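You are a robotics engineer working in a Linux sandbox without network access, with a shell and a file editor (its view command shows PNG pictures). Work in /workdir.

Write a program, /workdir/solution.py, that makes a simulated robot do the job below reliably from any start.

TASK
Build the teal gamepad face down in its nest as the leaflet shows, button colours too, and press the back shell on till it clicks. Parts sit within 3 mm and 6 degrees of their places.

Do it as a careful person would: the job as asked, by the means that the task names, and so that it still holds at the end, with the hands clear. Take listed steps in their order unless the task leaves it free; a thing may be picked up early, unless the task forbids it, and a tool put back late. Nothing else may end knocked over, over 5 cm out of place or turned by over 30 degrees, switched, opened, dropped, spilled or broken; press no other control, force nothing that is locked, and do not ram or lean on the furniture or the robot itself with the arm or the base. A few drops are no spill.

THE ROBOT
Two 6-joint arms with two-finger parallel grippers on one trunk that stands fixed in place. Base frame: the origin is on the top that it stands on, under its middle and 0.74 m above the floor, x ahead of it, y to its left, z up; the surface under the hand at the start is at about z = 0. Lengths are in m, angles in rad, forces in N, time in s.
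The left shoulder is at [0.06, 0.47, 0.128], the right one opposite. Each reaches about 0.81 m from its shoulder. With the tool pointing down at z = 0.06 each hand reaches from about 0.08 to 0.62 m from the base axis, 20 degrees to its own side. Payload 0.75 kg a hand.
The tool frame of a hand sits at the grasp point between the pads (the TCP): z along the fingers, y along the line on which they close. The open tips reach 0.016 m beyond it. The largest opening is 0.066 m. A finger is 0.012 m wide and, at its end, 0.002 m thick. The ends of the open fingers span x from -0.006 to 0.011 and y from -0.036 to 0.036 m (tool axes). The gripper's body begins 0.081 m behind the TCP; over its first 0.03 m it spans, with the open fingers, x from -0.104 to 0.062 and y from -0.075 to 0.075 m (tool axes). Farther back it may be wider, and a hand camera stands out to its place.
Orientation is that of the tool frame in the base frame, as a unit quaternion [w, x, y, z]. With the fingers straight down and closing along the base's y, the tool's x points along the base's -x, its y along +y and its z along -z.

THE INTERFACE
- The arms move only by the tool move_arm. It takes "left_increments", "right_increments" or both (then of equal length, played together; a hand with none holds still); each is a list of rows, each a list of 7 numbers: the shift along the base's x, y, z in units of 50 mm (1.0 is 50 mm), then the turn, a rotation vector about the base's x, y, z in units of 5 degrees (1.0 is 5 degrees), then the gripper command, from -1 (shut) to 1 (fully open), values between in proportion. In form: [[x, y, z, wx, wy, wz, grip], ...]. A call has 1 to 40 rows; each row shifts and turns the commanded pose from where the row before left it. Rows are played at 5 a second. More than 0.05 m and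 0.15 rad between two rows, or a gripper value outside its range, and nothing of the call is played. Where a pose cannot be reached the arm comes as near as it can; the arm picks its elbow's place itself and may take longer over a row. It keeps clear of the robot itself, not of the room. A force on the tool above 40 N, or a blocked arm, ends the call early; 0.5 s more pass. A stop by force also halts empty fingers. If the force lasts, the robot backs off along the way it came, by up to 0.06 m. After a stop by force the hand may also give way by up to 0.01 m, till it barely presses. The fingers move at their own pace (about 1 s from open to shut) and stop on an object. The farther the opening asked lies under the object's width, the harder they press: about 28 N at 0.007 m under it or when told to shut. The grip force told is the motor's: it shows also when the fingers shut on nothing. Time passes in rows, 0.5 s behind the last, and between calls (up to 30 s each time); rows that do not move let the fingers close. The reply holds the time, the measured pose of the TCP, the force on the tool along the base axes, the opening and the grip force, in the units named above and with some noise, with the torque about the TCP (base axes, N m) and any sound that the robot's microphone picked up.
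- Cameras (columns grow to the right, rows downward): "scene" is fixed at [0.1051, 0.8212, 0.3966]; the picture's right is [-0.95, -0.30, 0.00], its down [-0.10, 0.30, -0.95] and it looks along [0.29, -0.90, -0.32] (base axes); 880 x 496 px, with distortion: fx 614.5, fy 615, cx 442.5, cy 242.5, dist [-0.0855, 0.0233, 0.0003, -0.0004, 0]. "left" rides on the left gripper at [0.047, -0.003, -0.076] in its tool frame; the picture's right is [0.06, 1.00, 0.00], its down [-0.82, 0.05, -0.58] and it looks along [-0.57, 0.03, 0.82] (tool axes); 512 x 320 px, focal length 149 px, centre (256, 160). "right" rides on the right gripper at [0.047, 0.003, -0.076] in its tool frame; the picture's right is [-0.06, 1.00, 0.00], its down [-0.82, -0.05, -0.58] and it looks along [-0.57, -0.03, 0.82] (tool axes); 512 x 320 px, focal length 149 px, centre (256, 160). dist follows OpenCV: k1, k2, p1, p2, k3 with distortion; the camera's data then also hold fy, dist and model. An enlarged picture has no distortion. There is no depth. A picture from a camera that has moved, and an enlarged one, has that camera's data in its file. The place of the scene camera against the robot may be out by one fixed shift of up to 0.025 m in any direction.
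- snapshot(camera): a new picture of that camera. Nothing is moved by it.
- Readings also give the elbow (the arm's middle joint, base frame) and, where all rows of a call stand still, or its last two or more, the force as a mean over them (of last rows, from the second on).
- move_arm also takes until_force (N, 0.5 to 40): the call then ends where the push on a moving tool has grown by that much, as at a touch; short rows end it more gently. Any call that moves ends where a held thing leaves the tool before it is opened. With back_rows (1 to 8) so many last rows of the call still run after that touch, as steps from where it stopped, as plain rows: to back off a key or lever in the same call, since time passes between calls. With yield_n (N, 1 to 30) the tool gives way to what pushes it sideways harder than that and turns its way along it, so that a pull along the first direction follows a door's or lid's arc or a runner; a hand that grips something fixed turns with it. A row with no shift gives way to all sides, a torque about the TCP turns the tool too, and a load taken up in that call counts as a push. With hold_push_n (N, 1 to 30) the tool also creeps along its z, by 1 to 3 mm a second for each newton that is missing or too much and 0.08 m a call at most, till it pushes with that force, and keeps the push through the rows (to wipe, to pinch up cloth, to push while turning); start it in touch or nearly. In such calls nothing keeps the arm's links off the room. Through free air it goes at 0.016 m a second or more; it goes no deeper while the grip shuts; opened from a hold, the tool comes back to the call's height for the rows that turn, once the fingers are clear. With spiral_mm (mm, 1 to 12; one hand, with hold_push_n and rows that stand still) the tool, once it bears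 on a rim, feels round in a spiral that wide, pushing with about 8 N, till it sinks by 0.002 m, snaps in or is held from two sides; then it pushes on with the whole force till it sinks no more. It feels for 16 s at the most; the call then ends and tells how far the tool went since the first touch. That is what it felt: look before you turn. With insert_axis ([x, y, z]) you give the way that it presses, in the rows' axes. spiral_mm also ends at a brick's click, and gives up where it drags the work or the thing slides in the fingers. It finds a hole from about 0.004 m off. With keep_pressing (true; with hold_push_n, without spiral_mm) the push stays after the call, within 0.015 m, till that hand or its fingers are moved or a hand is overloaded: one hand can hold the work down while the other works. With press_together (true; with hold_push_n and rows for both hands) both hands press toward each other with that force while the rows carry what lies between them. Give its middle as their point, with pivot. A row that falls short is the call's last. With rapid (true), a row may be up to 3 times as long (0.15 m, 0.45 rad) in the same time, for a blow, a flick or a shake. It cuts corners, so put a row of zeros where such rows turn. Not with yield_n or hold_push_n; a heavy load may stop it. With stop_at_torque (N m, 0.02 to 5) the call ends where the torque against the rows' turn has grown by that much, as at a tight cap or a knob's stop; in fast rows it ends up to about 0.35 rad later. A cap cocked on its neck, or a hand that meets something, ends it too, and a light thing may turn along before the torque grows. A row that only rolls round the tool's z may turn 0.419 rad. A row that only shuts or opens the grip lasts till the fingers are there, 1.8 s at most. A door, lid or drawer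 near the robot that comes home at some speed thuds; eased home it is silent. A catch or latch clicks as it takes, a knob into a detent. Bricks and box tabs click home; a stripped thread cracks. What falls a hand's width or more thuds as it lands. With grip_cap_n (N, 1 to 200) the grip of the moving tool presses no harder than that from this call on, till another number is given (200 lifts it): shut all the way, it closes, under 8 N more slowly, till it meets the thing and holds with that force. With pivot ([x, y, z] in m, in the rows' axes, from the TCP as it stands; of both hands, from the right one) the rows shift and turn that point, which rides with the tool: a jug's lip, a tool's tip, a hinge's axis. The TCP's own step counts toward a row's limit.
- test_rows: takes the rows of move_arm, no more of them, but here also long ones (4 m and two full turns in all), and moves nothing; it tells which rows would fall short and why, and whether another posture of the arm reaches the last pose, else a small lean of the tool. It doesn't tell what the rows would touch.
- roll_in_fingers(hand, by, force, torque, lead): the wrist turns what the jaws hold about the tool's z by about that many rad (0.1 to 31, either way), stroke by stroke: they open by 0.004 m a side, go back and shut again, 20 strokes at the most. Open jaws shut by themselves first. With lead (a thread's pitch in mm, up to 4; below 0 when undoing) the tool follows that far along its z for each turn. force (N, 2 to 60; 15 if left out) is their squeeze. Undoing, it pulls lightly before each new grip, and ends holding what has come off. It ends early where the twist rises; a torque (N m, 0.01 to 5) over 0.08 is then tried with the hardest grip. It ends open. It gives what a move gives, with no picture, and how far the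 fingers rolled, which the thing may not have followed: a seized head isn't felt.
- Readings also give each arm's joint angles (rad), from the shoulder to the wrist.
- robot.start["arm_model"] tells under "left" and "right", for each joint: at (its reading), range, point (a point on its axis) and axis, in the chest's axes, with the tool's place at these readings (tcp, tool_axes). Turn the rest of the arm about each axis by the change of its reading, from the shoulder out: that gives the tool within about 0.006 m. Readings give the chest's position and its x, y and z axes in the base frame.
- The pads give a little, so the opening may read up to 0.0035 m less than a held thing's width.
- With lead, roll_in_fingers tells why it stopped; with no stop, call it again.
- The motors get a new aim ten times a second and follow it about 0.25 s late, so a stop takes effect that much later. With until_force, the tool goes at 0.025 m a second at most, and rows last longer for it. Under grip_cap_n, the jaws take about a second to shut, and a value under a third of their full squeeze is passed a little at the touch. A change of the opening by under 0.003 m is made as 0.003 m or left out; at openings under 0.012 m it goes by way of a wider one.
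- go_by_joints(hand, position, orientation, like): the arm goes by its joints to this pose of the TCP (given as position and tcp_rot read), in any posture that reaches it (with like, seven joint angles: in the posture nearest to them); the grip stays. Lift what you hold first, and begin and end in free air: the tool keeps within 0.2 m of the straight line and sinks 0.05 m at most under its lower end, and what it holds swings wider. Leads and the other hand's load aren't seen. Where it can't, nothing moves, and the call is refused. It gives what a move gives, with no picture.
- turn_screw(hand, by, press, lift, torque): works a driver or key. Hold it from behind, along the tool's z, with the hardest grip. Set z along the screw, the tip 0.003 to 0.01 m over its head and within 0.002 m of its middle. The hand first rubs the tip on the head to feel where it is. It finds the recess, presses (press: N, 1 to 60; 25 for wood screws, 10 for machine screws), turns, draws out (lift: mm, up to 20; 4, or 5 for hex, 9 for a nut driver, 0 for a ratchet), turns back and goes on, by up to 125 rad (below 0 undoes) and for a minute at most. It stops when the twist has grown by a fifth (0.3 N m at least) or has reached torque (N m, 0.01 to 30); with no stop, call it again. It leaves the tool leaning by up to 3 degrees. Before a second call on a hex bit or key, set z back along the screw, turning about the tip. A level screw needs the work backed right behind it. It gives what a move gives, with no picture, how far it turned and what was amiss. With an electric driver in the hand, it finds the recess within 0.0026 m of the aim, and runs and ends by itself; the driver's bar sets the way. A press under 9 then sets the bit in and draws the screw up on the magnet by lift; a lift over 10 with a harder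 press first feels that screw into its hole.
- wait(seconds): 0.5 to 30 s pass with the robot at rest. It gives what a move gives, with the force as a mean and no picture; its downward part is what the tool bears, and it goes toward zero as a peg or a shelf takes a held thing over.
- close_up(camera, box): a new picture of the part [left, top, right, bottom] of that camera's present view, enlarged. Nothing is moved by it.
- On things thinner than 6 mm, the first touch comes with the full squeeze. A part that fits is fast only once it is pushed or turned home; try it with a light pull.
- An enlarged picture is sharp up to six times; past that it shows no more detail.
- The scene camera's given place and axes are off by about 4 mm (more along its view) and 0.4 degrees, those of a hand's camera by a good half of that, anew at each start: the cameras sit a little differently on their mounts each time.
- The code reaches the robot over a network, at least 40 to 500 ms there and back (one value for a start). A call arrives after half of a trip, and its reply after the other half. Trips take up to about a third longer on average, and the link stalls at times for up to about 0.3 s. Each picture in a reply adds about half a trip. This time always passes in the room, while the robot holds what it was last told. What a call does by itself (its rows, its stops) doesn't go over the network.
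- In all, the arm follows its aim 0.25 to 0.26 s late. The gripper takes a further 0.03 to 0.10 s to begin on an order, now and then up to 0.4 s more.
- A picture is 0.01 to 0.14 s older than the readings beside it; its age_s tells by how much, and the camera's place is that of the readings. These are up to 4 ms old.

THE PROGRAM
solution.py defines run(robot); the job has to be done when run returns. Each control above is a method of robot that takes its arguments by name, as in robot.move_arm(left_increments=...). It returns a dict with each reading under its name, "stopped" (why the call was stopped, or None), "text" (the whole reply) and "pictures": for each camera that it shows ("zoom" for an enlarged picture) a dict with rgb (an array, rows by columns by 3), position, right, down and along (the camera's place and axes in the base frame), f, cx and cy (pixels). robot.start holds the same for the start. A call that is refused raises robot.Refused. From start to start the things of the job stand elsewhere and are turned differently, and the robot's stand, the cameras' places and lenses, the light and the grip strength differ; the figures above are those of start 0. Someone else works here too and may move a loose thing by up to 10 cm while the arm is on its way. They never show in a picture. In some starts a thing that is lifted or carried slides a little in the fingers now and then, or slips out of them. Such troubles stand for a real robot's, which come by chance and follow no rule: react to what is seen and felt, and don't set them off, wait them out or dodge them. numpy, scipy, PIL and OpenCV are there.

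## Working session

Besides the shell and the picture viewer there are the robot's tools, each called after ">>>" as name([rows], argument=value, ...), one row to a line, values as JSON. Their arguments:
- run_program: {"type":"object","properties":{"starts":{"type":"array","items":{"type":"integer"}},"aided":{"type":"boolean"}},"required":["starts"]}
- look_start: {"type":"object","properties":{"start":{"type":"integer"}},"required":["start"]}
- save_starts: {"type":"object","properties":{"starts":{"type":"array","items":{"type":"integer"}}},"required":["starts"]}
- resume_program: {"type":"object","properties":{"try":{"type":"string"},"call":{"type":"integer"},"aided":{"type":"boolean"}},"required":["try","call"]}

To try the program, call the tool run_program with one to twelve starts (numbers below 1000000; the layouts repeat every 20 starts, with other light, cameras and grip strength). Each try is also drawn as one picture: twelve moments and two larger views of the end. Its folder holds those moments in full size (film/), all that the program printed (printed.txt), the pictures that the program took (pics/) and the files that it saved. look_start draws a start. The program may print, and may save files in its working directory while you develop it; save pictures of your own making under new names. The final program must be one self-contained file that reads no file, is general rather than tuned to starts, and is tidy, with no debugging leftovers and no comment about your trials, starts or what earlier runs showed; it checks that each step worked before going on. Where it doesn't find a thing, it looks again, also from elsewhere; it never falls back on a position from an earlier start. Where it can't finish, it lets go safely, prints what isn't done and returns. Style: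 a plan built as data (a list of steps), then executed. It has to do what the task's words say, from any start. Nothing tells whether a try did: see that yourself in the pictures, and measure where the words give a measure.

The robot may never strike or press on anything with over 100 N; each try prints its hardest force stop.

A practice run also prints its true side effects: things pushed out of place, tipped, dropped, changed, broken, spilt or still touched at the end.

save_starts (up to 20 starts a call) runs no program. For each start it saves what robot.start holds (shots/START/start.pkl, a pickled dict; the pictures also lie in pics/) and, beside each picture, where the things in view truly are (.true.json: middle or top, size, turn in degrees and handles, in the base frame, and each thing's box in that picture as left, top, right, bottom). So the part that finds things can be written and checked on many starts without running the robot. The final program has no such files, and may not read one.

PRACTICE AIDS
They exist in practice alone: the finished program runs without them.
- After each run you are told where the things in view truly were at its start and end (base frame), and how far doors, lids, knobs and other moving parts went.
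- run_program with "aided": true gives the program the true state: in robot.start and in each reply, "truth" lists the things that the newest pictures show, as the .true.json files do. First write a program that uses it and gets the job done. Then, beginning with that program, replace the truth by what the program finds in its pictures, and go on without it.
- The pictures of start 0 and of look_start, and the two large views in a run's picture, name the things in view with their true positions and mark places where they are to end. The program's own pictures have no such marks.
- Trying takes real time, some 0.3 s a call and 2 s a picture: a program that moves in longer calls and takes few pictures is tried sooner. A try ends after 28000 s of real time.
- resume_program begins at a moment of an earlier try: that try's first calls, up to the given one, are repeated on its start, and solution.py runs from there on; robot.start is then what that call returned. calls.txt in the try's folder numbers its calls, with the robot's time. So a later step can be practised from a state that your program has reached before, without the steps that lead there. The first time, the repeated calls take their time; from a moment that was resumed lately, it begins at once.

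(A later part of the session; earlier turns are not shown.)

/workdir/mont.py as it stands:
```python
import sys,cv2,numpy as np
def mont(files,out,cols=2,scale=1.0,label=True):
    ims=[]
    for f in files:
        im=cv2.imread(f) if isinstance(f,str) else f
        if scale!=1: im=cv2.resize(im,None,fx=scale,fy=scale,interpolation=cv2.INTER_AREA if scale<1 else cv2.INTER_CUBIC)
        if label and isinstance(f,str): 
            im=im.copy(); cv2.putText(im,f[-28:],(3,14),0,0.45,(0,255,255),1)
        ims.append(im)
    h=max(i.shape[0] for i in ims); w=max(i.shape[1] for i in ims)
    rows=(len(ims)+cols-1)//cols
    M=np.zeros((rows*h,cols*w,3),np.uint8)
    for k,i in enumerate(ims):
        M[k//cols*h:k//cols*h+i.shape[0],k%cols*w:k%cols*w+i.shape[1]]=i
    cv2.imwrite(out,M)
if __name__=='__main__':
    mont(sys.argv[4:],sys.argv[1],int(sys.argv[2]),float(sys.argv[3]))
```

View /workdir/v/a.png

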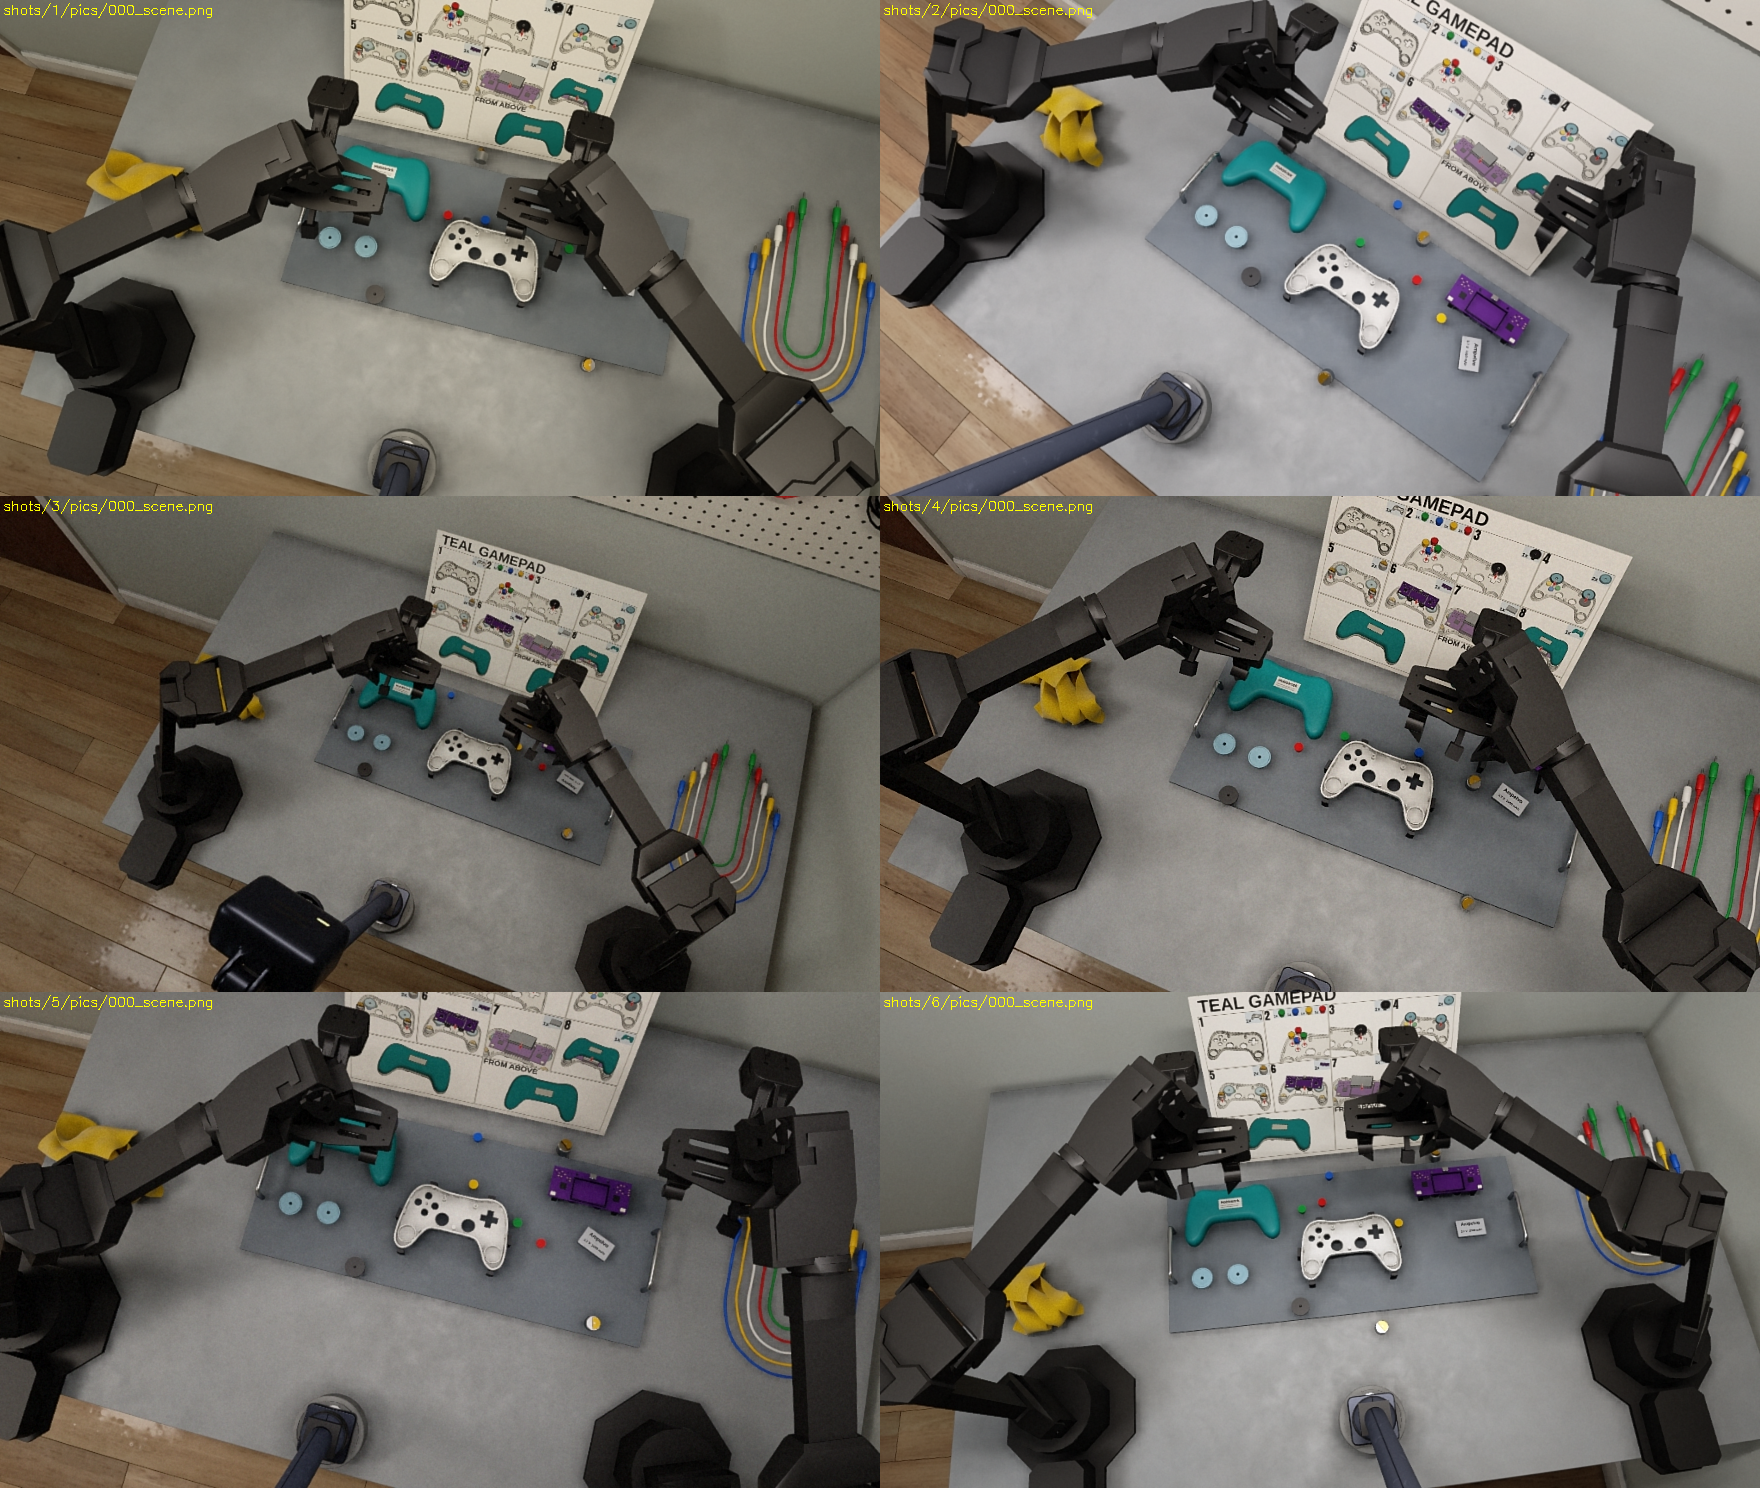

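```bash
cd /workdir; python3 - <<'E'
import json,pickle
import numpy as np
np.set_printoptions(precision=3,suppress=True)
allt={}
for s in range(20):
    th={}
    for c in ['scene','left','right']:
        for t in json.load(open(f'shots/{s}/pics/000_{c}.true.json'))['things']:
            if 'size' not in t: 
                if s==1: print(t)
                continue
            th[(t['name'],tuple(t['centre']))]=t
    d=pickle.load(open(f'shots/{s}/start.pkl','rb'))
    p=d['pictures']['scene']
    print(s,d['left_position'],d['right_position'],p['position'],p['along'],p['f'],p['rgb'].shape,d['pictures']['left']['f'],d['chest position'])
    for k,t in th.items(): allt.setdefault(t['name'],[]).append((s,t['centre'],t['yaw'],t['tilt']))
for n,l in allt.items():
    print(n)
    print('   '+' | '.join(f"{s}:{c[0]:.3f},{c[1]:.3f},{c[2]:.3f} y{y:.0f}"+(f" T{t}" if t else '') for s,c,y,t in l))
E
```

```text
0 [0.321, 0.1505, 0.2572] [0.3383, -0.1047, 0.232] [0.105 0.821 0.397] [ 0.285 -0.904 -0.317] 614.5 (496, 880, 3) 149.2 [0.0002, 0.0, 0.128]
{'name': 'yellow cloth', 'centre': [0.299, 0.501, 0.023], 'corners': [[0.244, 0.434, 0.03], [0.357, 0.463, 0.027], [0.361, 0.607, 0.006], [0.296, 0.632, 0.005]], 'top_z': 0.062, 'own_corners': [[0.298, 0.508, 0.001], [0.269, 0.407, 0.001], [0.282, 0.477, 0.06], [0.32, 0.619, 0.001]], 'lies_open': 0.22, 'box': [86, 147, 202, 238]}
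{'name': 'yellow cloth', 'centre': [0.299, 0.501, 0.023], 'corners': [[0.244, 0.434, 0.03], [0.357, 0.463, 0.027], [0.361, 0.607, 0.006], [0.296, 0.632, 0.005]], 'top_z': 0.062, 'own_corners': [[0.298, 0.508, 0.001], [0.269, 0.407, 0.001], [0.282, 0.477, 0.06], [0.32, 0.619, 0.001]], 'lies_open': 0.22, 'box': [399, 46, 511, 129]}
{'name': 'yellow cloth', 'centre': [0.299, 0.501, 0.023], 'corners': [[0.244, 0.434, 0.03], [0.357, 0.463, 0.027], [0.361, 0.607, 0.006], [0.296, 0.632, 0.005]], 'top_z': 0.062, 'own_corners': [[0.298, 0.508, 0.001], [0.269, 0.407, 0.001], [0.282, 0.477, 0.06], [0.32, 0.619, 0.001]], 'lies_open': 0.22}
1 [0.314, 0.1654, 0.2328] [0.3354, -0.1144, 0.2313] [ 0.138 -0.034  0.951] [ 0.204  0.051 -0.978] 601.2 (496, 880, 3) 149.2 [0.0, 0.0001, 0.128]
2 [0.3458, 0.0771, 0.2309] [0.4253, -0.3155, 0.2332] [ 0.054 -0.192  0.931] [ 0.261  0.191 -0.946] 628.0 (496, 880, 3) 149.2 [-0.0001, 0.0001, 0.1281]
3 [0.3391, 0.1039, 0.231] [0.3144, -0.1633, 0.2326] [-0.111 -0.135  1.235] [ 0.356  0.136 -0.925] 628.0 (496, 880, 3) 149.2 [-0.0, -0.0, 0.128]
4 [0.3393, 0.245, 0.2328] [0.349, -0.0631, 0.2307] [ 0.036 -0.021  0.941] [ 0.322  0.122 -0.939] 628.0 (496, 880, 3) 149.2 [0.0001, 0.0001, 0.1279]
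5 [0.3512, 0.0521, 0.2305] [0.3717, -0.362, 0.2999] [ 0.135 -0.13   0.941] [ 0.173  0.043 -0.984] 628.0 (496, 880, 3) 149.2 [0.0, -0.0001, 0.1281]
6 [0.2968, 0.1934, 0.278] [0.3464, -0.0744, 0.2308] [-0.034  0.07   0.918] [ 0.345 -0.038 -0.938] 562.4 (496, 880, 3) 149.2 [0.0, 0.0001, 0.1279]
7 [0.3286, 0.1327, 0.232] [0.315, -0.1617, 0.233] [ 0.022 -0.053  0.944] [ 0.337  0.101 -0.936] 628.0 (496, 880, 3) 149.2 [0.0001, -0.0001, 0.1281]
8 [0.3127, 0.1666, 0.2592] [0.2878, -0.0384, 0.2591] [0.12  0.767 0.39 ] [ 0.285 -0.907 -0.309] 614.9 (496, 880, 3) 149.2 [0.0001, 0.0, 0.128]
9 [0.3323, 0.1232, 0.2321] [0.3255, -0.1393, 0.232] [0.1   0.715 0.423] [ 0.272 -0.878 -0.395] 628.0 (496, 880, 3) 149.2 [0.0002, 0.0, 0.1282]
10 [0.352, 0.0435, 0.2305] [0.3225, -0.2669, 0.2622] [ 0.101 -0.241  0.949] [ 0.185  0.286 -0.94 ] 619.9 (496, 880, 3) 149.2 [0.0, 0.0001, 0.1281]
11 [0.3447, 0.0824, 0.2312] [0.2919, -0.2009, 0.2821] [-0.23  -0.542  0.476] [ 0.64   0.658 -0.397] 628.0 (496, 880, 3) 149.2 [0.0, -0.0001, 0.1279]
12 [0.3423, 0.0912, 0.2311] [0.3233, -0.1443, 0.2318] [0.179 0.691 0.425] [ 0.253 -0.876 -0.41 ] 628.0 (496, 880, 3) 149.2 [-0.0, -0.0, 0.1279]
13 [0.3029, 0.1841, 0.3] [0.2711, -0.1034, 0.2783] [ 0.113 -0.429  0.769] [ 0.167  0.609 -0.776] 562.0 (496, 880, 3) 149.2 [0.0001, -0.0001, 0.128]
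14 [0.3083, 0.1751, 0.2635] [0.3397, -0.099, 0.2311] [ 0.015 -0.017  0.962] [ 0.287  0.048 -0.957] 628.0 (496, 880, 3) 149.2 [0.0003, 0.0, 0.128]
15 [0.3364, 0.1118, 0.2554] [0.3108, -0.1696, 0.233] [0.057 0.013 0.936] [ 0.22  -0.046 -0.974] 540.5 (496, 880, 3) 149.2 [-0.0, 0.0001, 0.1281]
16 [0.2886, 0.0285, 0.2309] [0.3412, -0.2423, 0.2579] [-0.015 -0.145  0.91 ] [ 0.398  0.124 -0.909] 628.0 (496, 880, 3) 149.2 [-0.0001, -0.0001, 0.128]
17 [0.3391, 0.1019, 0.2316] [0.2918, -0.2012, 0.2715] [ 0.057 -0.192  0.929] [ 0.328  0.187 -0.926] 628.0 (496, 880, 3) 149.2 [-0.0, -0.0001, 0.128]
18 [0.3402, 0.0991, 0.2314] [0.314, -0.1634, 0.233] [ 0.078 -0.038  0.934] [ 0.27   0.051 -0.962] 628.0 (496, 880, 3) 149.2 [0.0001, 0.0001, 0.1281]
19 [0.343, 0.0894, 0.2309] [0.3086, -0.1743, 0.2644] [-0.281  0.442  0.506] [ 0.65  -0.616 -0.445] 616.1 (496, 880, 3) 149.2 [0.0001, 0.0001, 0.1279]
red pad button
   0:0.391,-0.117,0.013 y118 | 1:0.386,0.026,0.013 y-133 | 2:0.361,-0.175,0.013 y95 | 3:0.371,-0.190,0.013 y-31 | 4:0.342,0.139,0.013 y83 | 5:0.336,-0.232,0.013 y151 | 6:0.369,0.036,0.013 y-77 | 7:0.492,0.068,0.007 y-128 | 8:0.409,-0.056,0.013 y170 | 9:0.472,0.043,0.013 y-84 | 10:0.356,-0.135,0.013 y-173 | 11:0.495,-0.146,0.007 y149 | 12:0.393,-0.027,0.013 y6 | 13:0.425,-0.034,0.013 y12 | 14:0.282,0.074,0.013 y-120 | 15:0.445,-0.063,0.007 y9 | 16:0.384,-0.284,0.013 y102 | 17:0.495,0.023,0.007 y-41 | 18:0.491,-0.119,0.007 y-10 | 19:0.442,-0.199,0.007 y9
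yellow pad button
   0:0.496,0.031,0.007 y95 | 1:0.477,-0.152,0.013 y-13 | 2:0.333,-0.237,0.013 y2 | 3:0.396,-0.130,0.013 y25 | 4:0.492,-0.066,0.007 y-34 | 5:0.400,-0.113,0.013 y50 | 6:0.316,-0.091,0.013 y-153 | 7:0.382,-0.228,0.013 y131 | 8:0.373,0.078,0.013 y110 | 9:0.424,-0.003,0.013 y-163 | 10:0.429,-0.013,0.013 y-35 | 11:0.339,-0.215,0.013 y143 | 12:0.363,-0.150,0.013 y-146 | 13:0.449,0.022,0.006 y136 T79 | 14:0.366,-0.264,0.013 y-162 | 15:0.445,0.049,0.007 y-8 | 16:0.454,-0.033,0.013 y97 | 17:0.383,-0.173,0.013 y50 | 18:0.432,-0.068,0.013 y-150 | 19:0.360,-0.065,0.013 y-37
blue pad button
   0:0.426,0.038,0.013 y29 | 1:0.393,-0.034,0.013 y0 | 2:0.449,-0.082,0.007 y93 | 3:0.459,0.043,0.013 y94 | 4:0.401,-0.040,0.013 y-52 | 5:0.475,-0.102,0.013 y-117 | 6:0.419,0.018,0.013 y178 | 7:0.500,-0.159,0.006 y-49 T79 | 8:0.407,0.007,0.013 y-83 | 9:0.419,-0.229,0.013 y128 | 10:0.405,0.022,0.013 y149 | 11:0.396,-0.061,0.013 y-23 | 12:0.475,-0.138,0.013 y41 | 13:0.449,-0.088,0.006 y91 T79 | 14:0.426,-0.037,0.013 y-79 | 15:0.416,-0.192,0.013 y55 | 16:0.383,-0.318,0.013 y-87 | 17:0.490,-0.045,0.007 y-126 | 18:0.478,-0.157,0.013 y-131 | 19:0.325,-0.240,0.013 y125
green pad button
   0:0.447,-0.016,0.013 y86 | 1:0.379,-0.174,0.013 y-115 | 2:0.360,-0.071,0.013 y58 | 3:0.490,-0.156,0.007 y103 | 4:0.385,0.078,0.013 y-118 | 5:0.358,-0.191,0.013 y-78 | 6:0.360,0.072,0.013 y-54 | 7:0.397,-0.152,0.013 y1 | 8:0.491,0.167,0.007 y-16 | 9:0.405,0.033,0.013 y-167 | 10:0.370,-0.217,0.013 y-75 | 11:0.375,-0.178,0.013 y26 | 12:0.491,-0.082,0.006 y-74 T79 | 13:0.379,-0.048,0.013 y118 | 14:0.438,0.023,0.007 y44 | 15:0.423,-0.019,0.013 y36 | 16:0.498,-0.297,0.006 y-96 T79 | 17:0.413,-0.061,0.013 y102 | 18:0.380,-0.130,0.013 y-6 | 19:0.287,-0.002,0.013 y-172
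direction cross
   0:0.234,0.289,0.014 y38 | 1:0.235,0.106,0.014 y112 | 2:0.218,0.032,0.014 y-52 | 3:0.237,0.150,0.014 y66 | 4:0.231,0.210,0.014 y124 | 5:0.235,0.029,0.014 y-62 | 6:0.189,0.091,0.014 y-79 | 7:0.358,0.280,0.008 y-101 | 8:0.247,0.091,0.014 y101 | 9:0.233,-0.025,0.014 y58 | 10:0.354,0.290,0.008 y39 | 11:0.374,0.319,0.008 y79 | 12:0.234,0.124,0.014 y102 | 13:0.185,0.189,0.014 y-19 | 14:0.199,0.172,0.014 y-34 | 15:0.228,0.040,0.014 y180 | 16:0.233,0.001,0.014 y-39 | 17:0.252,0.130,0.014 y0 | 18:0.247,0.133,0.014 y42 | 19:0.227,0.199,0.014 y21
contact pad
   0:0.305,0.240,0.016 y-90 | 0:0.305,0.300,0.016 y-90 | 1:0.305,0.140,0.016 y-90 | 1:0.305,0.200,0.016 y-90 | 2:0.255,0.090,0.016 y-90 | 2:0.255,0.150,0.016 y-90 | 3:0.305,0.140,0.016 y-90 | 3:0.305,0.200,0.016 y-90 | 4:0.305,0.190,0.016 y-90 | 4:0.305,0.250,0.016 y-90 | 5:0.305,0.090,0.016 y-90 | 5:0.305,0.150,0.016 y-90 | 6:0.255,0.190,0.016 y-90 | 6:0.255,0.250,0.016 y-90 | 7:0.305,0.140,0.016 y-90 | 7:0.305,0.200,0.016 y-90 | 8:0.305,0.190,0.016 y-90 | 8:0.305,0.250,0.016 y-90 | 9:0.305,0.140,0.016 y-90 | 9:0.305,0.200,0.016 y-90 | 10:0.305,0.140,0.016 y-90 | 10:0.305,0.200,0.016 y-90 | 11:0.305,0.140,0.016 y-90 | 11:0.305,0.200,0.016 y-90 | 12:0.305,0.140,0.016 y-90 | 12:0.305,0.200,0.016 y-90 | 13:0.255,0.240,0.016 y-90 | 13:0.255,0.300,0.016 y-90 | 14:0.255,0.140,0.016 y-90 | 14:0.255,0.200,0.016 y-90 | 15:0.255,0.090,0.016 y-90 | 15:0.255,0.150,0.016 y-90 | 16:0.305,0.090,0.016 y-90 | 16:0.305,0.150,0.016 y-90 | 17:0.305,0.090,0.016 y-90 | 17:0.305,0.150,0.016 y-90 | 18:0.305,0.140,0.016 y-90 | 18:0.305,0.200,0.016 y-90 | 19:0.255,0.090,0.016 y-90 | 19:0.255,0.150,0.016 y-90
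main board
   0:0.474,-0.123,0.015 y-69 T49 | 1:0.430,-0.235,0.022 y-90 | 2:0.380,-0.285,0.022 y-90 | 3:0.430,-0.235,0.022 y-90 | 4:0.461,-0.190,0.022 y83 T1 | 5:0.430,-0.285,0.022 y-90 | 6:0.380,-0.185,0.022 y-90 | 7:0.430,-0.235,0.022 y-90 | 8:0.457,-0.164,0.022 y-58 T1 | 9:0.496,-0.250,0.013 y-98 T52 | 10:0.446,-0.237,0.022 y-90 | 11:0.430,-0.235,0.022 y-90 | 12:0.430,-0.235,0.022 y-90 | 13:0.380,-0.135,0.022 y-90 | 14:0.417,-0.267,0.022 y91 T1 | 15:0.380,-0.285,0.022 y-90 | 16:0.430,-0.285,0.022 y-90 | 17:0.430,-0.285,0.022 y-90 | 18:0.430,-0.235,0.022 y-90 | 19:0.380,-0.285,0.022 y-90
flat battery
   0:0.345,-0.165,0.011 y-90 | 1:0.345,-0.265,0.011 y-90 | 2:0.314,-0.301,0.011 y-155 | 3:0.362,-0.254,0.011 y74 | 4:0.381,-0.196,0.011 y-108 | 5:0.356,-0.314,0.011 y-113 | 6:0.295,-0.215,0.011 y-90 | 7:0.468,-0.079,0.011 y-19 | 8:0.345,-0.215,0.011 y-90 | 9:0.367,-0.237,0.011 y-15 | 10:0.345,-0.265,0.011 y-90 | 11:0.428,-0.129,0.011 y-167 | 12:0.345,-0.265,0.011 y-90 | 13:0.295,-0.165,0.011 y-90 | 14:0.426,-0.130,0.011 y19 | 15:0.295,-0.287,0.011 y170 | 16:0.345,-0.315,0.011 y-90 | 17:0.347,-0.243,0.011 y-96 | 18:0.345,-0.265,0.011 y-90 | 19:0.295,-0.315,0.011 y-90
upright rumble motor
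   0:0.413,-0.017,0.017 y-80 | 0:0.241,-0.096,0.017 y29 | 1:0.499,-0.003,0.011 y-94 T90 | 1:0.209,-0.241,0.011 y6 | 2:0.423,-0.147,0.017 y-12 | 2:0.162,-0.148,0.014 y-10 T26 | 3:0.445,-0.142,0.017 y-80 | 3:0.254,-0.279,0.017 y-17 | 4:0.385,-0.134,0.017 y-46 | 4:0.209,-0.179,0.013 y-28 T20 | 5:0.493,-0.236,0.013 y-134 T15 | 5:0.238,-0.332,0.017 y-168 | 6:0.443,-0.179,0.013 y29 T15 | 6:0.141,-0.037,0.011 y-147 | 7:0.357,-0.161,0.017 y-104 | 7:0.175,-0.100,0.011 y78 | 8:0.454,-0.015,0.017 y96 | 8:0.177,-0.038,0.011 y-99 | 9:0.345,-0.185,0.017 y-90 | 9:0.242,-0.265,0.017 y155 | 10:0.385,-0.176,0.017 y-102 | 10:0.210,-0.073,0.013 y8 T22 | 11:0.489,-0.082,0.014 y111 T24 | 11:0.237,-0.194,0.017 y-76 | 12:0.345,-0.185,0.017 y-90 | 12:0.247,-0.280,0.017 y-128 | 13:0.295,-0.085,0.017 y-90 | 13:0.120,0.029,0.011 y-102 | 14:0.319,-0.170,0.017 y-5 | 14:0.207,-0.199,0.017 y-57 | 15:0.450,-0.127,0.011 y89 T90 | 15:0.234,-0.262,0.017 y-139 | 16:0.453,-0.104,0.017 y-34 | 16:0.233,-0.204,0.017 y126 | 17:0.490,-0.296,0.013 y135 T22 | 17:0.325,-0.341,0.017 y35 | 18:0.345,-0.185,0.017 y-90 | 18:0.254,-0.165,0.017 y35 | 19:0.427,-0.099,0.017 y-74 | 19:0.179,-0.225,0.017 y118
teal back shell
   0:0.416,0.245,0.015 y-90 | 1:0.416,0.145,0.015 y-90 | 2:0.366,0.095,0.015 y-90 | 3:0.416,0.145,0.015 y-90 | 4:0.416,0.195,0.015 y-90 | 5:0.416,0.095,0.015 y-90 | 6:0.366,0.195,0.015 y-90 | 7:0.416,0.145,0.015 y-90 | 8:0.416,0.195,0.015 y-90 | 9:0.416,0.145,0.015 y-90 | 10:0.416,0.145,0.015 y-90 | 11:0.416,0.145,0.015 y-90 | 12:0.416,0.145,0.015 y-90 | 13:0.366,0.245,0.015 y-90 | 14:0.366,0.145,0.015 y-90 | 15:0.366,0.095,0.015 y-90 | 16:0.416,0.095,0.015 y-90 | 17:0.416,0.095,0.015 y-90 | 18:0.416,0.145,0.015 y-90 | 19:0.366,0.095,0.015 y-90
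front shell
   0:0.328,0.050,0.032 y-90 | 1:0.328,-0.050,0.032 y-90 | 2:0.278,-0.100,0.032 y-90 | 3:0.328,-0.050,0.032 y-90 | 4:0.328,0.000,0.032 y-90 | 5:0.328,-0.100,0.032 y-90 | 6:0.278,0.000,0.032 y-90 | 7:0.328,-0.050,0.032 y-90 | 8:0.328,0.000,0.032 y-90 | 9:0.328,-0.050,0.032 y-90 | 10:0.328,-0.050,0.032 y-90 | 11:0.328,-0.050,0.032 y-90 | 12:0.328,-0.050,0.032 y-90 | 13:0.278,0.050,0.032 y-90 | 14:0.278,-0.050,0.032 y-90 | 15:0.278,-0.100,0.032 y-90 | 16:0.328,-0.100,0.032 y-90 | 17:0.328,-0.100,0.032 y-90 | 18:0.328,-0.050,0.032 y-90 | 19:0.278,-0.100,0.032 y-90
grey work board
   0:0.350,0.050,0.022 y-90 | 1:0.350,-0.050,0.022 y-90 | 2:0.300,-0.100,0.022 y-90 | 3:0.350,-0.050,0.022 y-90 | 4:0.350,0.000,0.022 y-90 | 5:0.350,-0.100,0.022 y-90 | 6:0.300,0.000,0.022 y-90 | 7:0.350,-0.050,0.022 y-90 | 8:0.350,0.000,0.022 y-90 | 9:0.350,-0.050,0.022 y-90 | 10:0.350,-0.050,0.022 y-90 | 11:0.350,-0.050,0.022 y-90 | 12:0.350,-0.050,0.022 y-90 | 13:0.300,0.050,0.022 y-90 | 14:0.300,-0.050,0.022 y-90 | 15:0.300,-0.100,0.022 y-90 | 16:0.350,-0.100,0.022 y-90 | 17:0.350,-0.100,0.022 y-90 | 18:0.350,-0.050,0.022 y-90 | 19:0.300,-0.100,0.022 y-90
teal gamepad leaflet
   0:0.615,0.050,0.133 y-90 | 1:0.614,0.029,0.133 y-89 | 2:0.571,-0.105,0.133 y-90 | 3:0.617,-0.057,0.133 y-90 | 4:0.621,-0.005,0.133 y-91 | 5:0.622,-0.082,0.133 y-89 | 6:0.565,0.000,0.133 y-90 | 7:0.615,-0.050,0.133 y-90 | 8:0.615,0.000,0.133 y-90 | 9:0.619,0.050,0.133 y-89 | 10:0.600,-0.007,0.133 y-91 | 11:0.615,-0.050,0.133 y-90 | 12:0.614,-0.080,0.133 y-93 | 13:0.567,0.071,0.133 y-89 | 14:0.567,-0.038,0.133 y-91 | 15:0.565,-0.100,0.133 y-90 | 16:0.618,-0.069,0.133 y-91 | 17:0.615,-0.100,0.133 y-90 | 18:0.621,-0.101,0.133 y-91 | 19:0.563,-0.119,0.133 y-90
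blue jack plug
   0:0.438,-0.376,0.006 y-90 T90 | 2:0.388,-0.526,0.006 y-90 T90 | 3:0.438,-0.476,0.006 y-90 T90 | 5:0.438,-0.526,0.006 y-90 T90 | 6:0.388,-0.426,0.006 y-90 T90 | 7:0.438,-0.476,0.006 y-90 T90 | 9:0.438,-0.476,0.006 y-90 T90 | 10:0.438,-0.476,0.006 y-90 T90 | 11:0.438,-0.476,0.006 y-90 T90 | 12:0.438,-0.476,0.006 y-90 T90 | 13:0.388,-0.376,0.006 y-90 T90 | 16:0.438,-0.526,0.006 y-90 T90 | 18:0.438,-0.476,0.006 y-90 T90
```

```bash
cd /workdir; cat > solution.py <<'E'
import numpy as np, cv2, time, pickle
def run(robot):
    def sv(n,p): cv2.imwrite(n+'.png',p['rgb'][...,::-1])
    t=time.time()
    r=robot.close_up(camera='left',box=[90,150,300,315]); print(r['text']); p=r['pictures']['zoom']; sv('x_leaf',p); print({k:(v if k!='rgb' else v.shape) for k,v in p.items()})
    r=robot.close_up(camera='left',box=[125,30,245,115]); p=r['pictures']['zoom']; sv('x_front',p); print({k:(v if k!='rgb' else v.shape) for k,v in p.items()})
    r=robot.close_up(camera='left',box=[0,0,512,320]); p=r['pictures']['zoom']; sv('x_all',p); print({k:(v if k!='rgb' else v.shape) for k,v in p.items()})
    r=robot.close_up(camera='scene',box=[137,124,393,389]); p=r['pictures']['zoom']; sv('x_sleaf',p); print({k:(v if k!='rgb' else v.shape) for k,v in p.items()})
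    r=robot.close_up(camera='scene',box=[390,240,520,370]); p=r['pictures']['zoom']; sv('x_snest',p); print({k:(v if k!='rgb' else v.shape) for k,v in p.items()})
    r=robot.close_up(camera='scene',box=[390,370,520,470]); p=r['pictures']['zoom']; sv('x_spads',p); print({k:(v if k!='rgb' else v.shape) for k,v in p.items()})
    r=robot.move_arm(left_increments=[[0,0,0.2,0,0,0,1]]*2); print(r['text']); print(r.keys(), r['pictures'].keys())
    print(time.time()-t)
    print([m for m in dir(robot) if not m.startswith('_')])
E
```

```text
(no output)
```

>>> run_program(starts=[0], aided=true)

```text
start 0: the program ran to its end; ended at 2 s after 7 calls; force stops 0; side effects: none; picture: runs/002_start0/film.png
truly, at the start (base frame, m): red pad button middle [0.391, -0.117, 0.013], turned 118.0 degrees; yellow pad button middle [0.496, 0.031, 0.007], turned 95.0 degrees; blue pad button middle [0.426, 0.038, 0.013], turned 29.0 degrees; green pad button middle [0.447, -0.016, 0.013], turned 86.0 degrees; direction cross middle [0.234, 0.289, 0.014], turned 38.0 degrees; contact pad middle [0.305, 0.24, 0.016], turned -90.0 degrees; contact pad middle [0.305, 0.3, 0.016], turned -90.0 degrees; main board middle [0.474, -0.123, 0.015], turned -69.0 degrees; flat battery middle [0.345, -0.165, 0.011], turned -90.0 degrees; upright rumble motor middle [0.413, -0.017, 0.017], turned -80.0 degrees; upright rumble motor middle [0.241, -0.096, 0.017], turned 29.0 degrees; teal back shell middle [0.416, 0.245, 0.015], turned -90.0 degrees; front shell middle [0.328, 0.05, 0.032], turned -90.0 degrees; grey work board middle [0.35, 0.05, 0.022], turned -90.0 degrees; teal gamepad leaflet middle [0.615, 0.05, 0.133], turned -90.0 degrees; blue jack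 plug middle [0.438, -0.376, 0.006], turned -90.0 degrees
truly, at the end (base frame, m): red pad button middle [0.391, -0.117, 0.013], turned 118.0 degrees; yellow pad button middle [0.496, 0.031, 0.007], turned 95.0 degrees; blue pad button middle [0.426, 0.038, 0.013], turned 29.0 degrees; green pad button middle [0.447, -0.016, 0.013], turned 86.0 degrees; direction cross middle [0.234, 0.289, 0.014], turned 38.0 degrees; contact pad middle [0.305, 0.24, 0.016], turned -90.0 degrees; contact pad middle [0.305, 0.3, 0.016], turned -90.0 degrees; main board middle [0.474, -0.123, 0.015], turned -69.0 degrees; flat battery middle [0.345, -0.165, 0.011], turned -90.0 degrees; upright rumble motor middle [0.413, -0.017, 0.017], turned -80.0 degrees; upright rumble motor middle [0.241, -0.096, 0.017], turned 29.0 degrees; teal back shell middle [0.416, 0.245, 0.015], turned -90.0 degrees; front shell middle [0.328, 0.05, 0.032], turned -90.0 degrees; grey work board middle [0.35, 0.05, 0.022], turned -90.0 degrees; teal gamepad leaflet middle [0.615, 0.05, 0.133], turned -90.0 degrees; blue jack plug middle [0.438, -0.376, 0.006], turned -90.0 degrees
0.0575,  0.9983,  0.0077]), 'down': array([0.8209, 0.0428, 0.5694]), 'along': array([ 0.5681,  0.0391, -0.822 ]), 'f': 561.6, 'cx': 523.3, 'cy': 489.4, 'age_s': 0.044, 'rgb': (320, 512, 3)}
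{'position': array([0.2747, 0.1465, 0.3321]), 'right': array([-0.0575,  0.9983,  0.0077]), 'down': array([0.8209, 0.0429, 0.5694]), 'along': array([ 0.5681,  0.0391, -0.822 ]), 'f': 149.2, 'cx': 256.0, 'cy': 160.0, 'age_s': 0.031, 'rgb': (320, 512, 3)}
{'position': array([0.1051, 0.8212, 0.3966]), 'right': array([-0.9537, -0.3008,  0.    ]), 'down': array([-0.0953,  0.3022, -0.9485]), 'along': array([ 0.2853, -0.9045, -0.3168]), 'f': 1126.7, 'cx': 772.3, 'cy': 222.3, 'age_s': 0.057, 'rgb': (497, 880, 3)}
{'position': array([0.1051, 0.8212, 0.3966]), 'right': array([-0.9537, -0.3008,  0.    ]), 'down': array([-0.0953,  0.3022, -0.9485]), 'along': array([ 0.2853, -0.9045, -0.3168]), 'f': 2341.5, 'cx': 392.0, 'cy': 9.5, 'age_s': 0.073, 'rgb': (497, 880, 3)}
{'position': array([0.1051, 0.8212, 0.3966]), 'right': array([-0.9537, -0.3008,  0.    ]), 'down': array([-0.0953,  0.3022, -0.9485]), 'along': array([ 0.2853, -0.9045, -0.3168]), 'f': 2986.2, 'cx': 378.1, 'cy': -621.4, 'age_s': 0.069, 'rgb': (497, 880, 3)}
time_s: 1.7
left_position: [0.3198, 0.1521, 0.2787]
left_tcp_rot: [-0.001, 0.001, 1.0, 0.001]
left_wrist_force: [-6.4, 7.9, -6.6]
left_torque: [-0.15, -0.13, 0.0]
left_gripper_width: 0.0661
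left_gripper_force: 0.1
left_joint angles: [0.887, 0.204, 0.0, 1.136, 0.0, 1.805, 0.883]
left_elbow: [0.135, 0.3781, 0.4101]
right_position: [0.3381, -0.1044, 0.2317]
right_tcp_rot: [-0.004, 0.0, 1.0, -0.004]
right_wrist_force: [3.5, 4.5, 2.4]
right_torque: [-0.16, 0.09, 0.0]
right_gripper_width: 0.0661
right_gripper_force: 0.0
right_joint angles: [0.92, 0.374, 0.0, 1.042, 0.002, 1.737, 0.92]
right_elbow: [0.1601, -0.3391, 0.386]
left joints allow a turn about the tool's z of: [3.84, -2.094]
chest position: [0.0002, 0.0, 0.128]
chest axes: [[1.0, 0.0, 0.0], [0.0, 1.0, 0.0], [0.0, 0.0, 1.0]]
dict_keys(['stopped', 'text', 'time_s', 'left_position', 'left_tcp_rot', 'left_wrist_force', 'left_torque', 'left_gripper_width', 'left_gripper_force', 'left_joint angles', 'left_elbow', 'right_position', 'right_tcp_rot', 'right_wrist_force', 'right_torque', 'right_gripper_width', 'right_gripper_force', 'right_joint angles', 'right_elbow', "left joints allow a turn about the tool's z of", 'chest position', 'chest axes', 'truth', 'pictures']) dict_keys([])
4.714959621429443
['Refused', 'start']
```

```bash
cd /workdir; ls -R runs | head -50; cd runs/002_start0; cat calls.txt; head -c 1500 printed.txt; cd /workdir; python3 mont.py v/a.png 2 1 runs/002_start0/x_{sleaf,snest,spads,leaf,front}.png
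```

```text
runs:
002_start0

runs/002_start0:
calls.txt
film
film.png
pics
printed.txt
solution.py
x_all.png
x_front.png
x_leaf.png
x_sleaf.png
x_snest.png
x_spads.png

runs/002_start0/film:
00_0s.png
01_0s.png
02_0s.png
03_0s.png
04_0s.png
05_0s.png
06_2s.png
07_2s.png
08_2s.png
09_2s.png
10_2s.png
11_2s.png

runs/002_start0/pics:
000_left.json
000_left.png
000_right.json
000_right.png
000_scene.json
000_scene.png
001_zoom.json
001_zoom.png
002_zoom.json
002_zoom.png
003_zoom.json
003_zoom.png
004_zoom.json
004_zoom.png
005_zoom.json
005_zoom.png
006_zoom.json
006_zoom.png
1 0.1 s close_up
2 0.2 s close_up
3 0.3 s close_up
4 0.4 s close_up
5 0.6 s close_up
6 0.7 s close_up
7 1.7 s move_arm
1.94 times; it has an f, cx and cy of its own
{'position': array([0.2747, 0.1465, 0.3321]), 'right': array([-0.0575,  0.9983,  0.0077]), 'down': array([0.8209, 0.0428, 0.5694]), 'along': array([ 0.5681,  0.0391, -0.822 ]), 'f': 289.3, 'cx': 374.3, 'cy': 19.4, 'age_s': 0.035, 'rgb': (320, 512, 3)}
{'position': array([0.2747, 0.1465, 0.3321]), 'right': array([-0.0575,  0.9983,  0.0077]), 'down': array([0.8209, 0.0428, 0.5694]), 'along': array([ 0.5681,  0.0391, -0.822 ]), 'f': 561.6, 'cx': 523.3, 'cy': 489.4, 'age_s': 0.044, 'rgb': (320, 512, 3)}
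{'position': array([0.2747, 0.1465, 0.3321]), 'right': array([-0.0575,  0.9983,  0.0077]), 'down': array([0.8209, 0.0429, 0.5694]), 'along': array([ 0.5681,  0.0391, -0.822 ]), 'f': 149.2, 'cx': 256.0, 'cy': 160.0, 'age_s': 0.031, 'rgb': (320, 512, 3)}
{'position': array([0.1051, 0.8212, 0.3966]), 'right': array([-0.9537, -0.3008,  0.    ]), 'down': array([-0.0953,  0.3022, -0.9485]), 'along': array([ 0.2853, -0.9045, -0.3168]), 'f': 1126.7, 'cx': 772.3, 'cy': 222.3, 'age_s': 0.057, 'rgb': (497, 880, 3)}
{'position': array([0.1051, 0.8212, 0.3966]), 'right': array([-0.9537, -0.3008,  0.    ]), 'down': array([-0.0953,  0.3022, -0.9485]), 'along': array([ 0.2853, -0.9045, -0.3168]), 'f': 2341.5, 'cx': 392.0, 'cy': 9.5, 'age_s': 0.073, 'rgb': (497, 880, 3)}
{'position': array([0.1051, 0.8212, 0.3966]), 'right': array([-0.9537, -0.3008,  0.    ]), 'down': array([-0.0953,  0.3022, -0.9485]), 'along': array([ 0.2853, -0.9045, -0.3168]), 'f':
```

View /workdir/v/a.png

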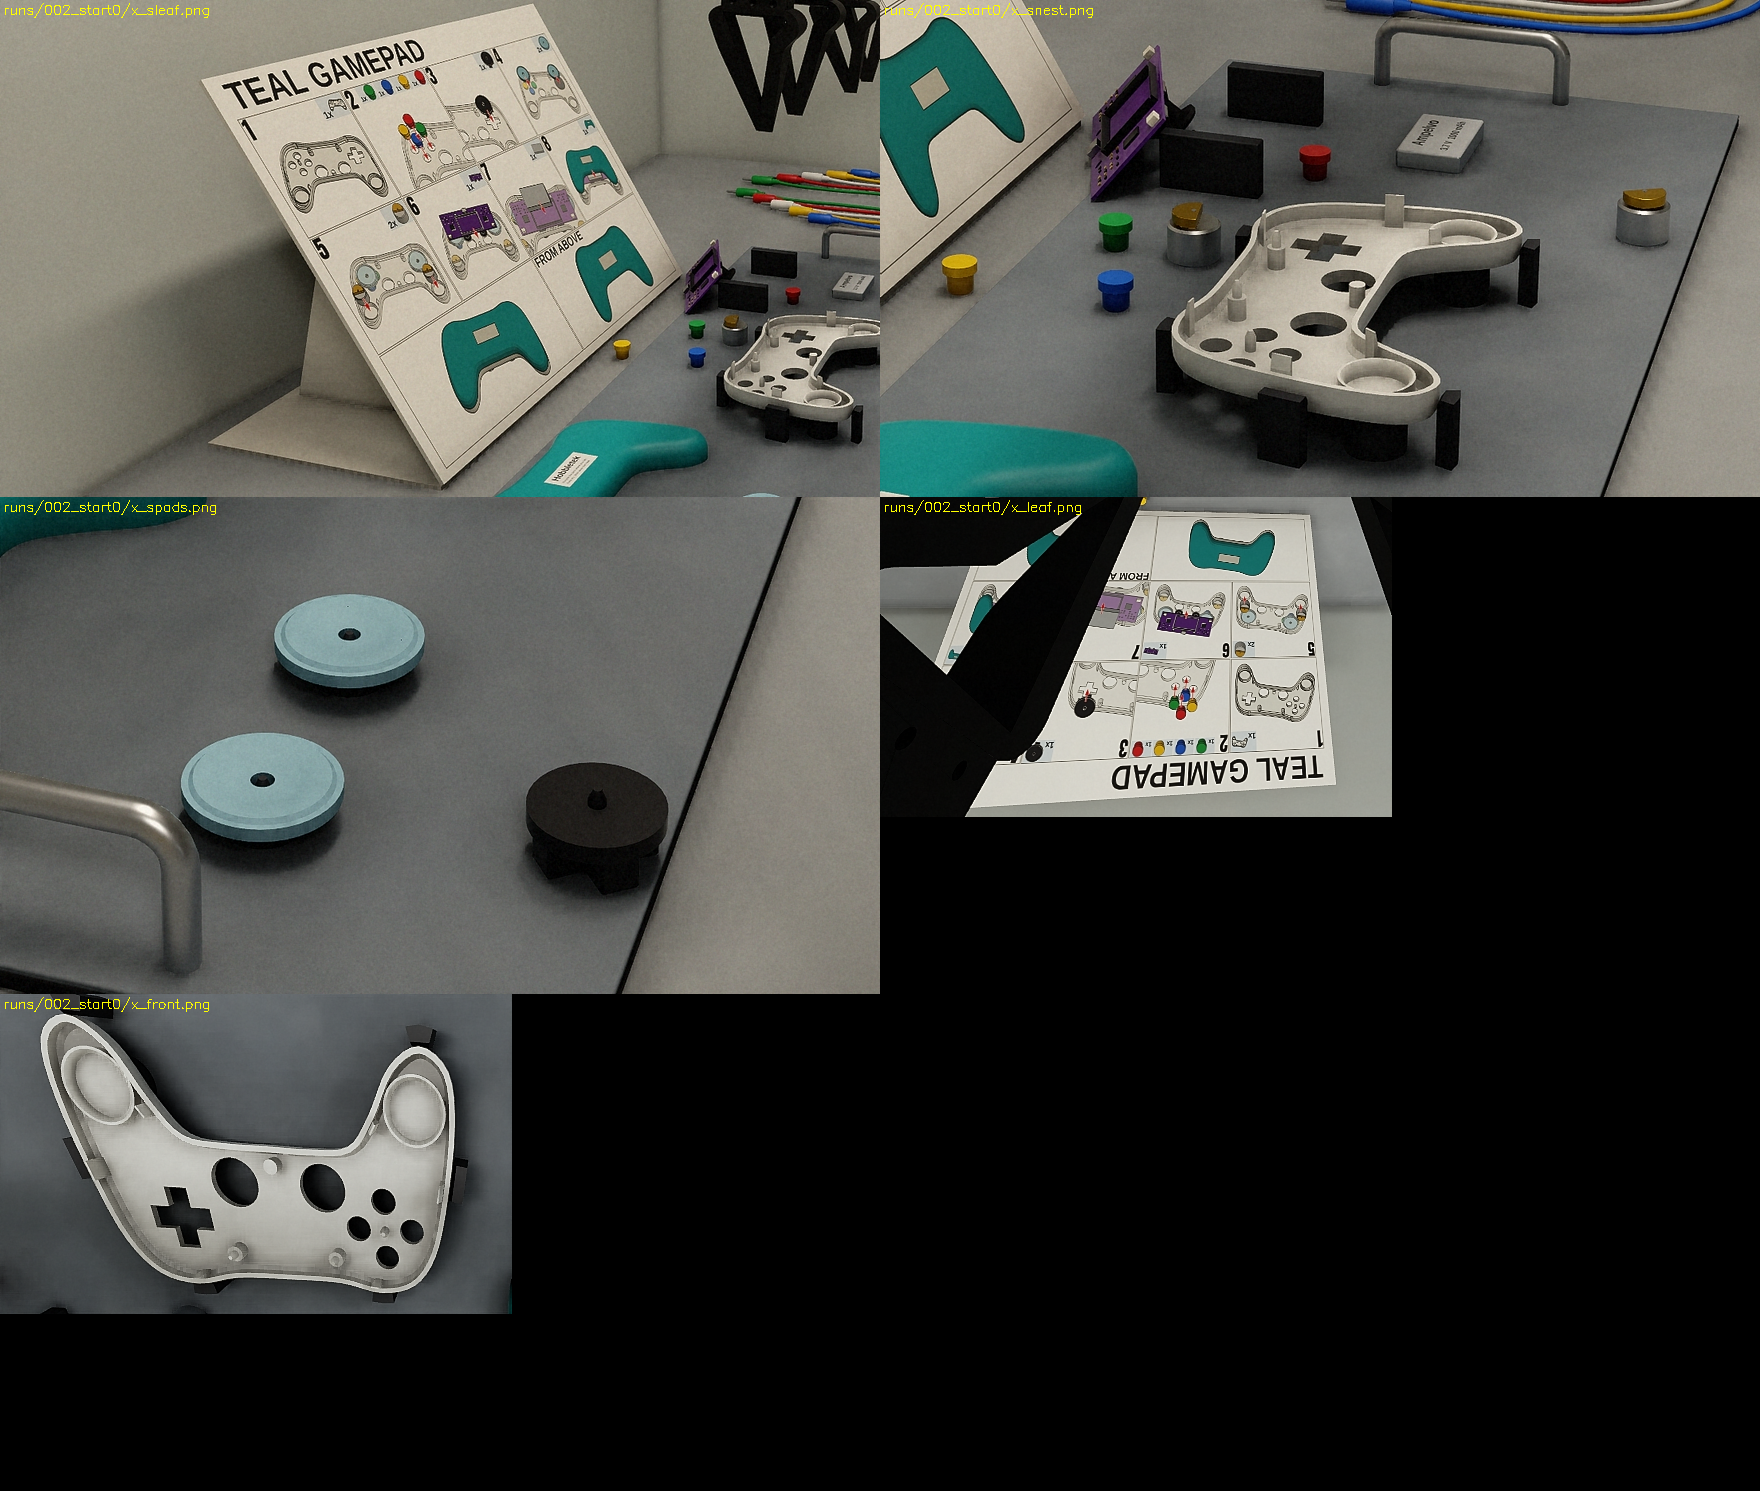

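```bash
cd /workdir; cat > solution.py <<'E'
import numpy as np, cv2, time, pickle
def proj(p,X):
    d=np.array(X)-p['position']
    x=d@p['right']/(d@p['along']); y=d@p['down']/(d@p['along'])
    if 'dist' in p:
        k=p['dist']; r2=x*x+y*y; s=1+k[0]*r2+k[1]*r2*r2; x*=s;y*=s
    return np.array([p['cx']+p['f']*x,p['cy']+p['f']*y])
def run(robot):
    def sv(n,p): cv2.imwrite(n+'.png',p['rgb'][...,::-1])
    r=robot.move_arm(left_increments=[[0,0.7,0.0,0,0,0,1]]*6,right_increments=[[0,-0.8,0.0,0,0,0,1]]*6)
    r=robot.snapshot(camera='scene'); p=r['pictures']['scene']; sv('x_all',p)
    th={t['name']:t for t in r['truth']}
    b=th['teal gamepad leaflet']['box']; print(b)
    k=0
    for j in range(3):
      for i in range(2):
        w=(b[2]-b[0])/2; h=(b[3]-b[1])/3
        r=robot.close_up(camera='scene',box=[int(b[0]+i*w),int(b[1]+j*h),int(b[0]+(i+1)*w),int(b[1]+(j+1)*h)]); sv(f'x_l{k}',r['pictures']['zoom']); k+=1
    for n in ['front shell','main board','teal back shell']:
        r=robot.close_up(camera='scene',box=th[n]['box']); sv('x_'+n.replace(' ','_'),r['pictures']['zoom'])
E
```

```text
(no output)
```

>>> run_program(starts=[6], aided=true)

```text
start 6: the program crashed; ended at 2 s after 2 calls; force stops 0; side effects: none; picture: runs/003_start6/film.png
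truly, at the start (base frame, m): red pad button middle [0.369, 0.036, 0.013], turned -77.0 degrees; yellow pad button middle [0.316, -0.091, 0.013], turned -153.0 degrees; blue pad button middle [0.419, 0.018, 0.013], turned 178.0 degrees; green pad button middle [0.36, 0.072, 0.013], turned -54.0 degrees; direction cross middle [0.189, 0.091, 0.014], turned -79.0 degrees; contact pad middle [0.255, 0.19, 0.016], turned -90.0 degrees; contact pad middle [0.255, 0.25, 0.016], turned -90.0 degrees; main board middle [0.38, -0.185, 0.022], turned -90.0 degrees; flat battery middle [0.295, -0.215, 0.011], turned -90.0 degrees; upright rumble motor middle [0.443, -0.179, 0.013], turned 29.0 degrees; upright rumble motor middle [0.141, -0.037, 0.011], turned -147.0 degrees; teal back shell middle [0.366, 0.195, 0.015], turned -90.0 degrees; front shell middle [0.278, 0.0, 0.032], turned -90.0 degrees; grey work board middle [0.3, 0.0, 0.022], turned -90.0 degrees; teal gamepad leaflet middle [0.565, 0.0, 0.133], turned -90.0 degrees; blue jack plug middle [0.388, -0.426, 0.006], turned -90.0 degrees
truly, at the end (base frame, m): red pad button middle [0.369, 0.036, 0.013], turned -77.0 degrees; yellow pad button middle [0.316, -0.091, 0.013], turned -153.0 degrees; blue pad button middle [0.419, 0.018, 0.013], turned 178.0 degrees; green pad button middle [0.36, 0.072, 0.013], turned -54.0 degrees; direction cross middle [0.189, 0.091, 0.014], turned -79.0 degrees; contact pad middle [0.255, 0.19, 0.016], turned -90.0 degrees; contact pad middle [0.255, 0.25, 0.016], turned -90.0 degrees; main board middle [0.38, -0.185, 0.022], turned -90.0 degrees; flat battery middle [0.295, -0.215, 0.011], turned -90.0 degrees; upright rumble motor middle [0.443, -0.179, 0.013], turned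 29.0 degrees; upright rumble motor middle [0.141, -0.037, 0.011], turned -147.0 degrees; teal back shell middle [0.366, 0.195, 0.015], turned -90.0 degrees; blue jack plug middle [0.388, -0.426, 0.006], turned -90.0 degrees; yellow jack plug middle [0.416, -0.444, 0.006], turned -90.0 degrees; white jack plug middle [0.444, -0.462, 0.006], turned -90.0 degrees; yellow cloth middle [0.249, 0.551, 0.023], its own corners [[0.248, 0.558, 0.001], [0.219, 0.457, 0.001], [0.232, 0.527, 0.06], [0.27, 0.669, 0.001]], 22% lying open
Traceback (most recent call last):
  File "solution.py", line 13, in run
    b=th['teal gamepad leaflet']['box']; print(b)
      ~~^^^^^^^^^^^^^^^^^^^^^^^^
KeyError: 'teal gamepad leaflet'
```

```bash
cd /workdir; d=$(ls -d runs/* | tail -1); python3 mont.py v/a.png 2 1 $d/x_l{0,1,2,3}.png $d/x_front_shell.png $d/x_main_board.png
```

```text
[ WARN:0@0.009] global loadsave.cpp:275 findDecoder imread_('runs/003_start6/x_l0.png'): can't open/read file: check file path/integrity
Traceback (most recent call last):
  File "/workdir/mont.py", line 17, in <module>
    mont(sys.argv[4:],sys.argv[1],int(sys.argv[2]),float(sys.argv[3]))
    ~~~~^^^^^^^^^^^^^^^^^^^^^^^^^^^^^^^^^^^^^^^^^^^^^^^^^^^^^^^^^^^^^^
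  File "/workdir/mont.py", line 8, in mont
    im=im.copy(); cv2.putText(im,f[-28:],(3,14),0,0.45,(0,255,255),1)
       ^^^^^^^
AttributeError: 'NoneType' object has no attribute 'copy'
```

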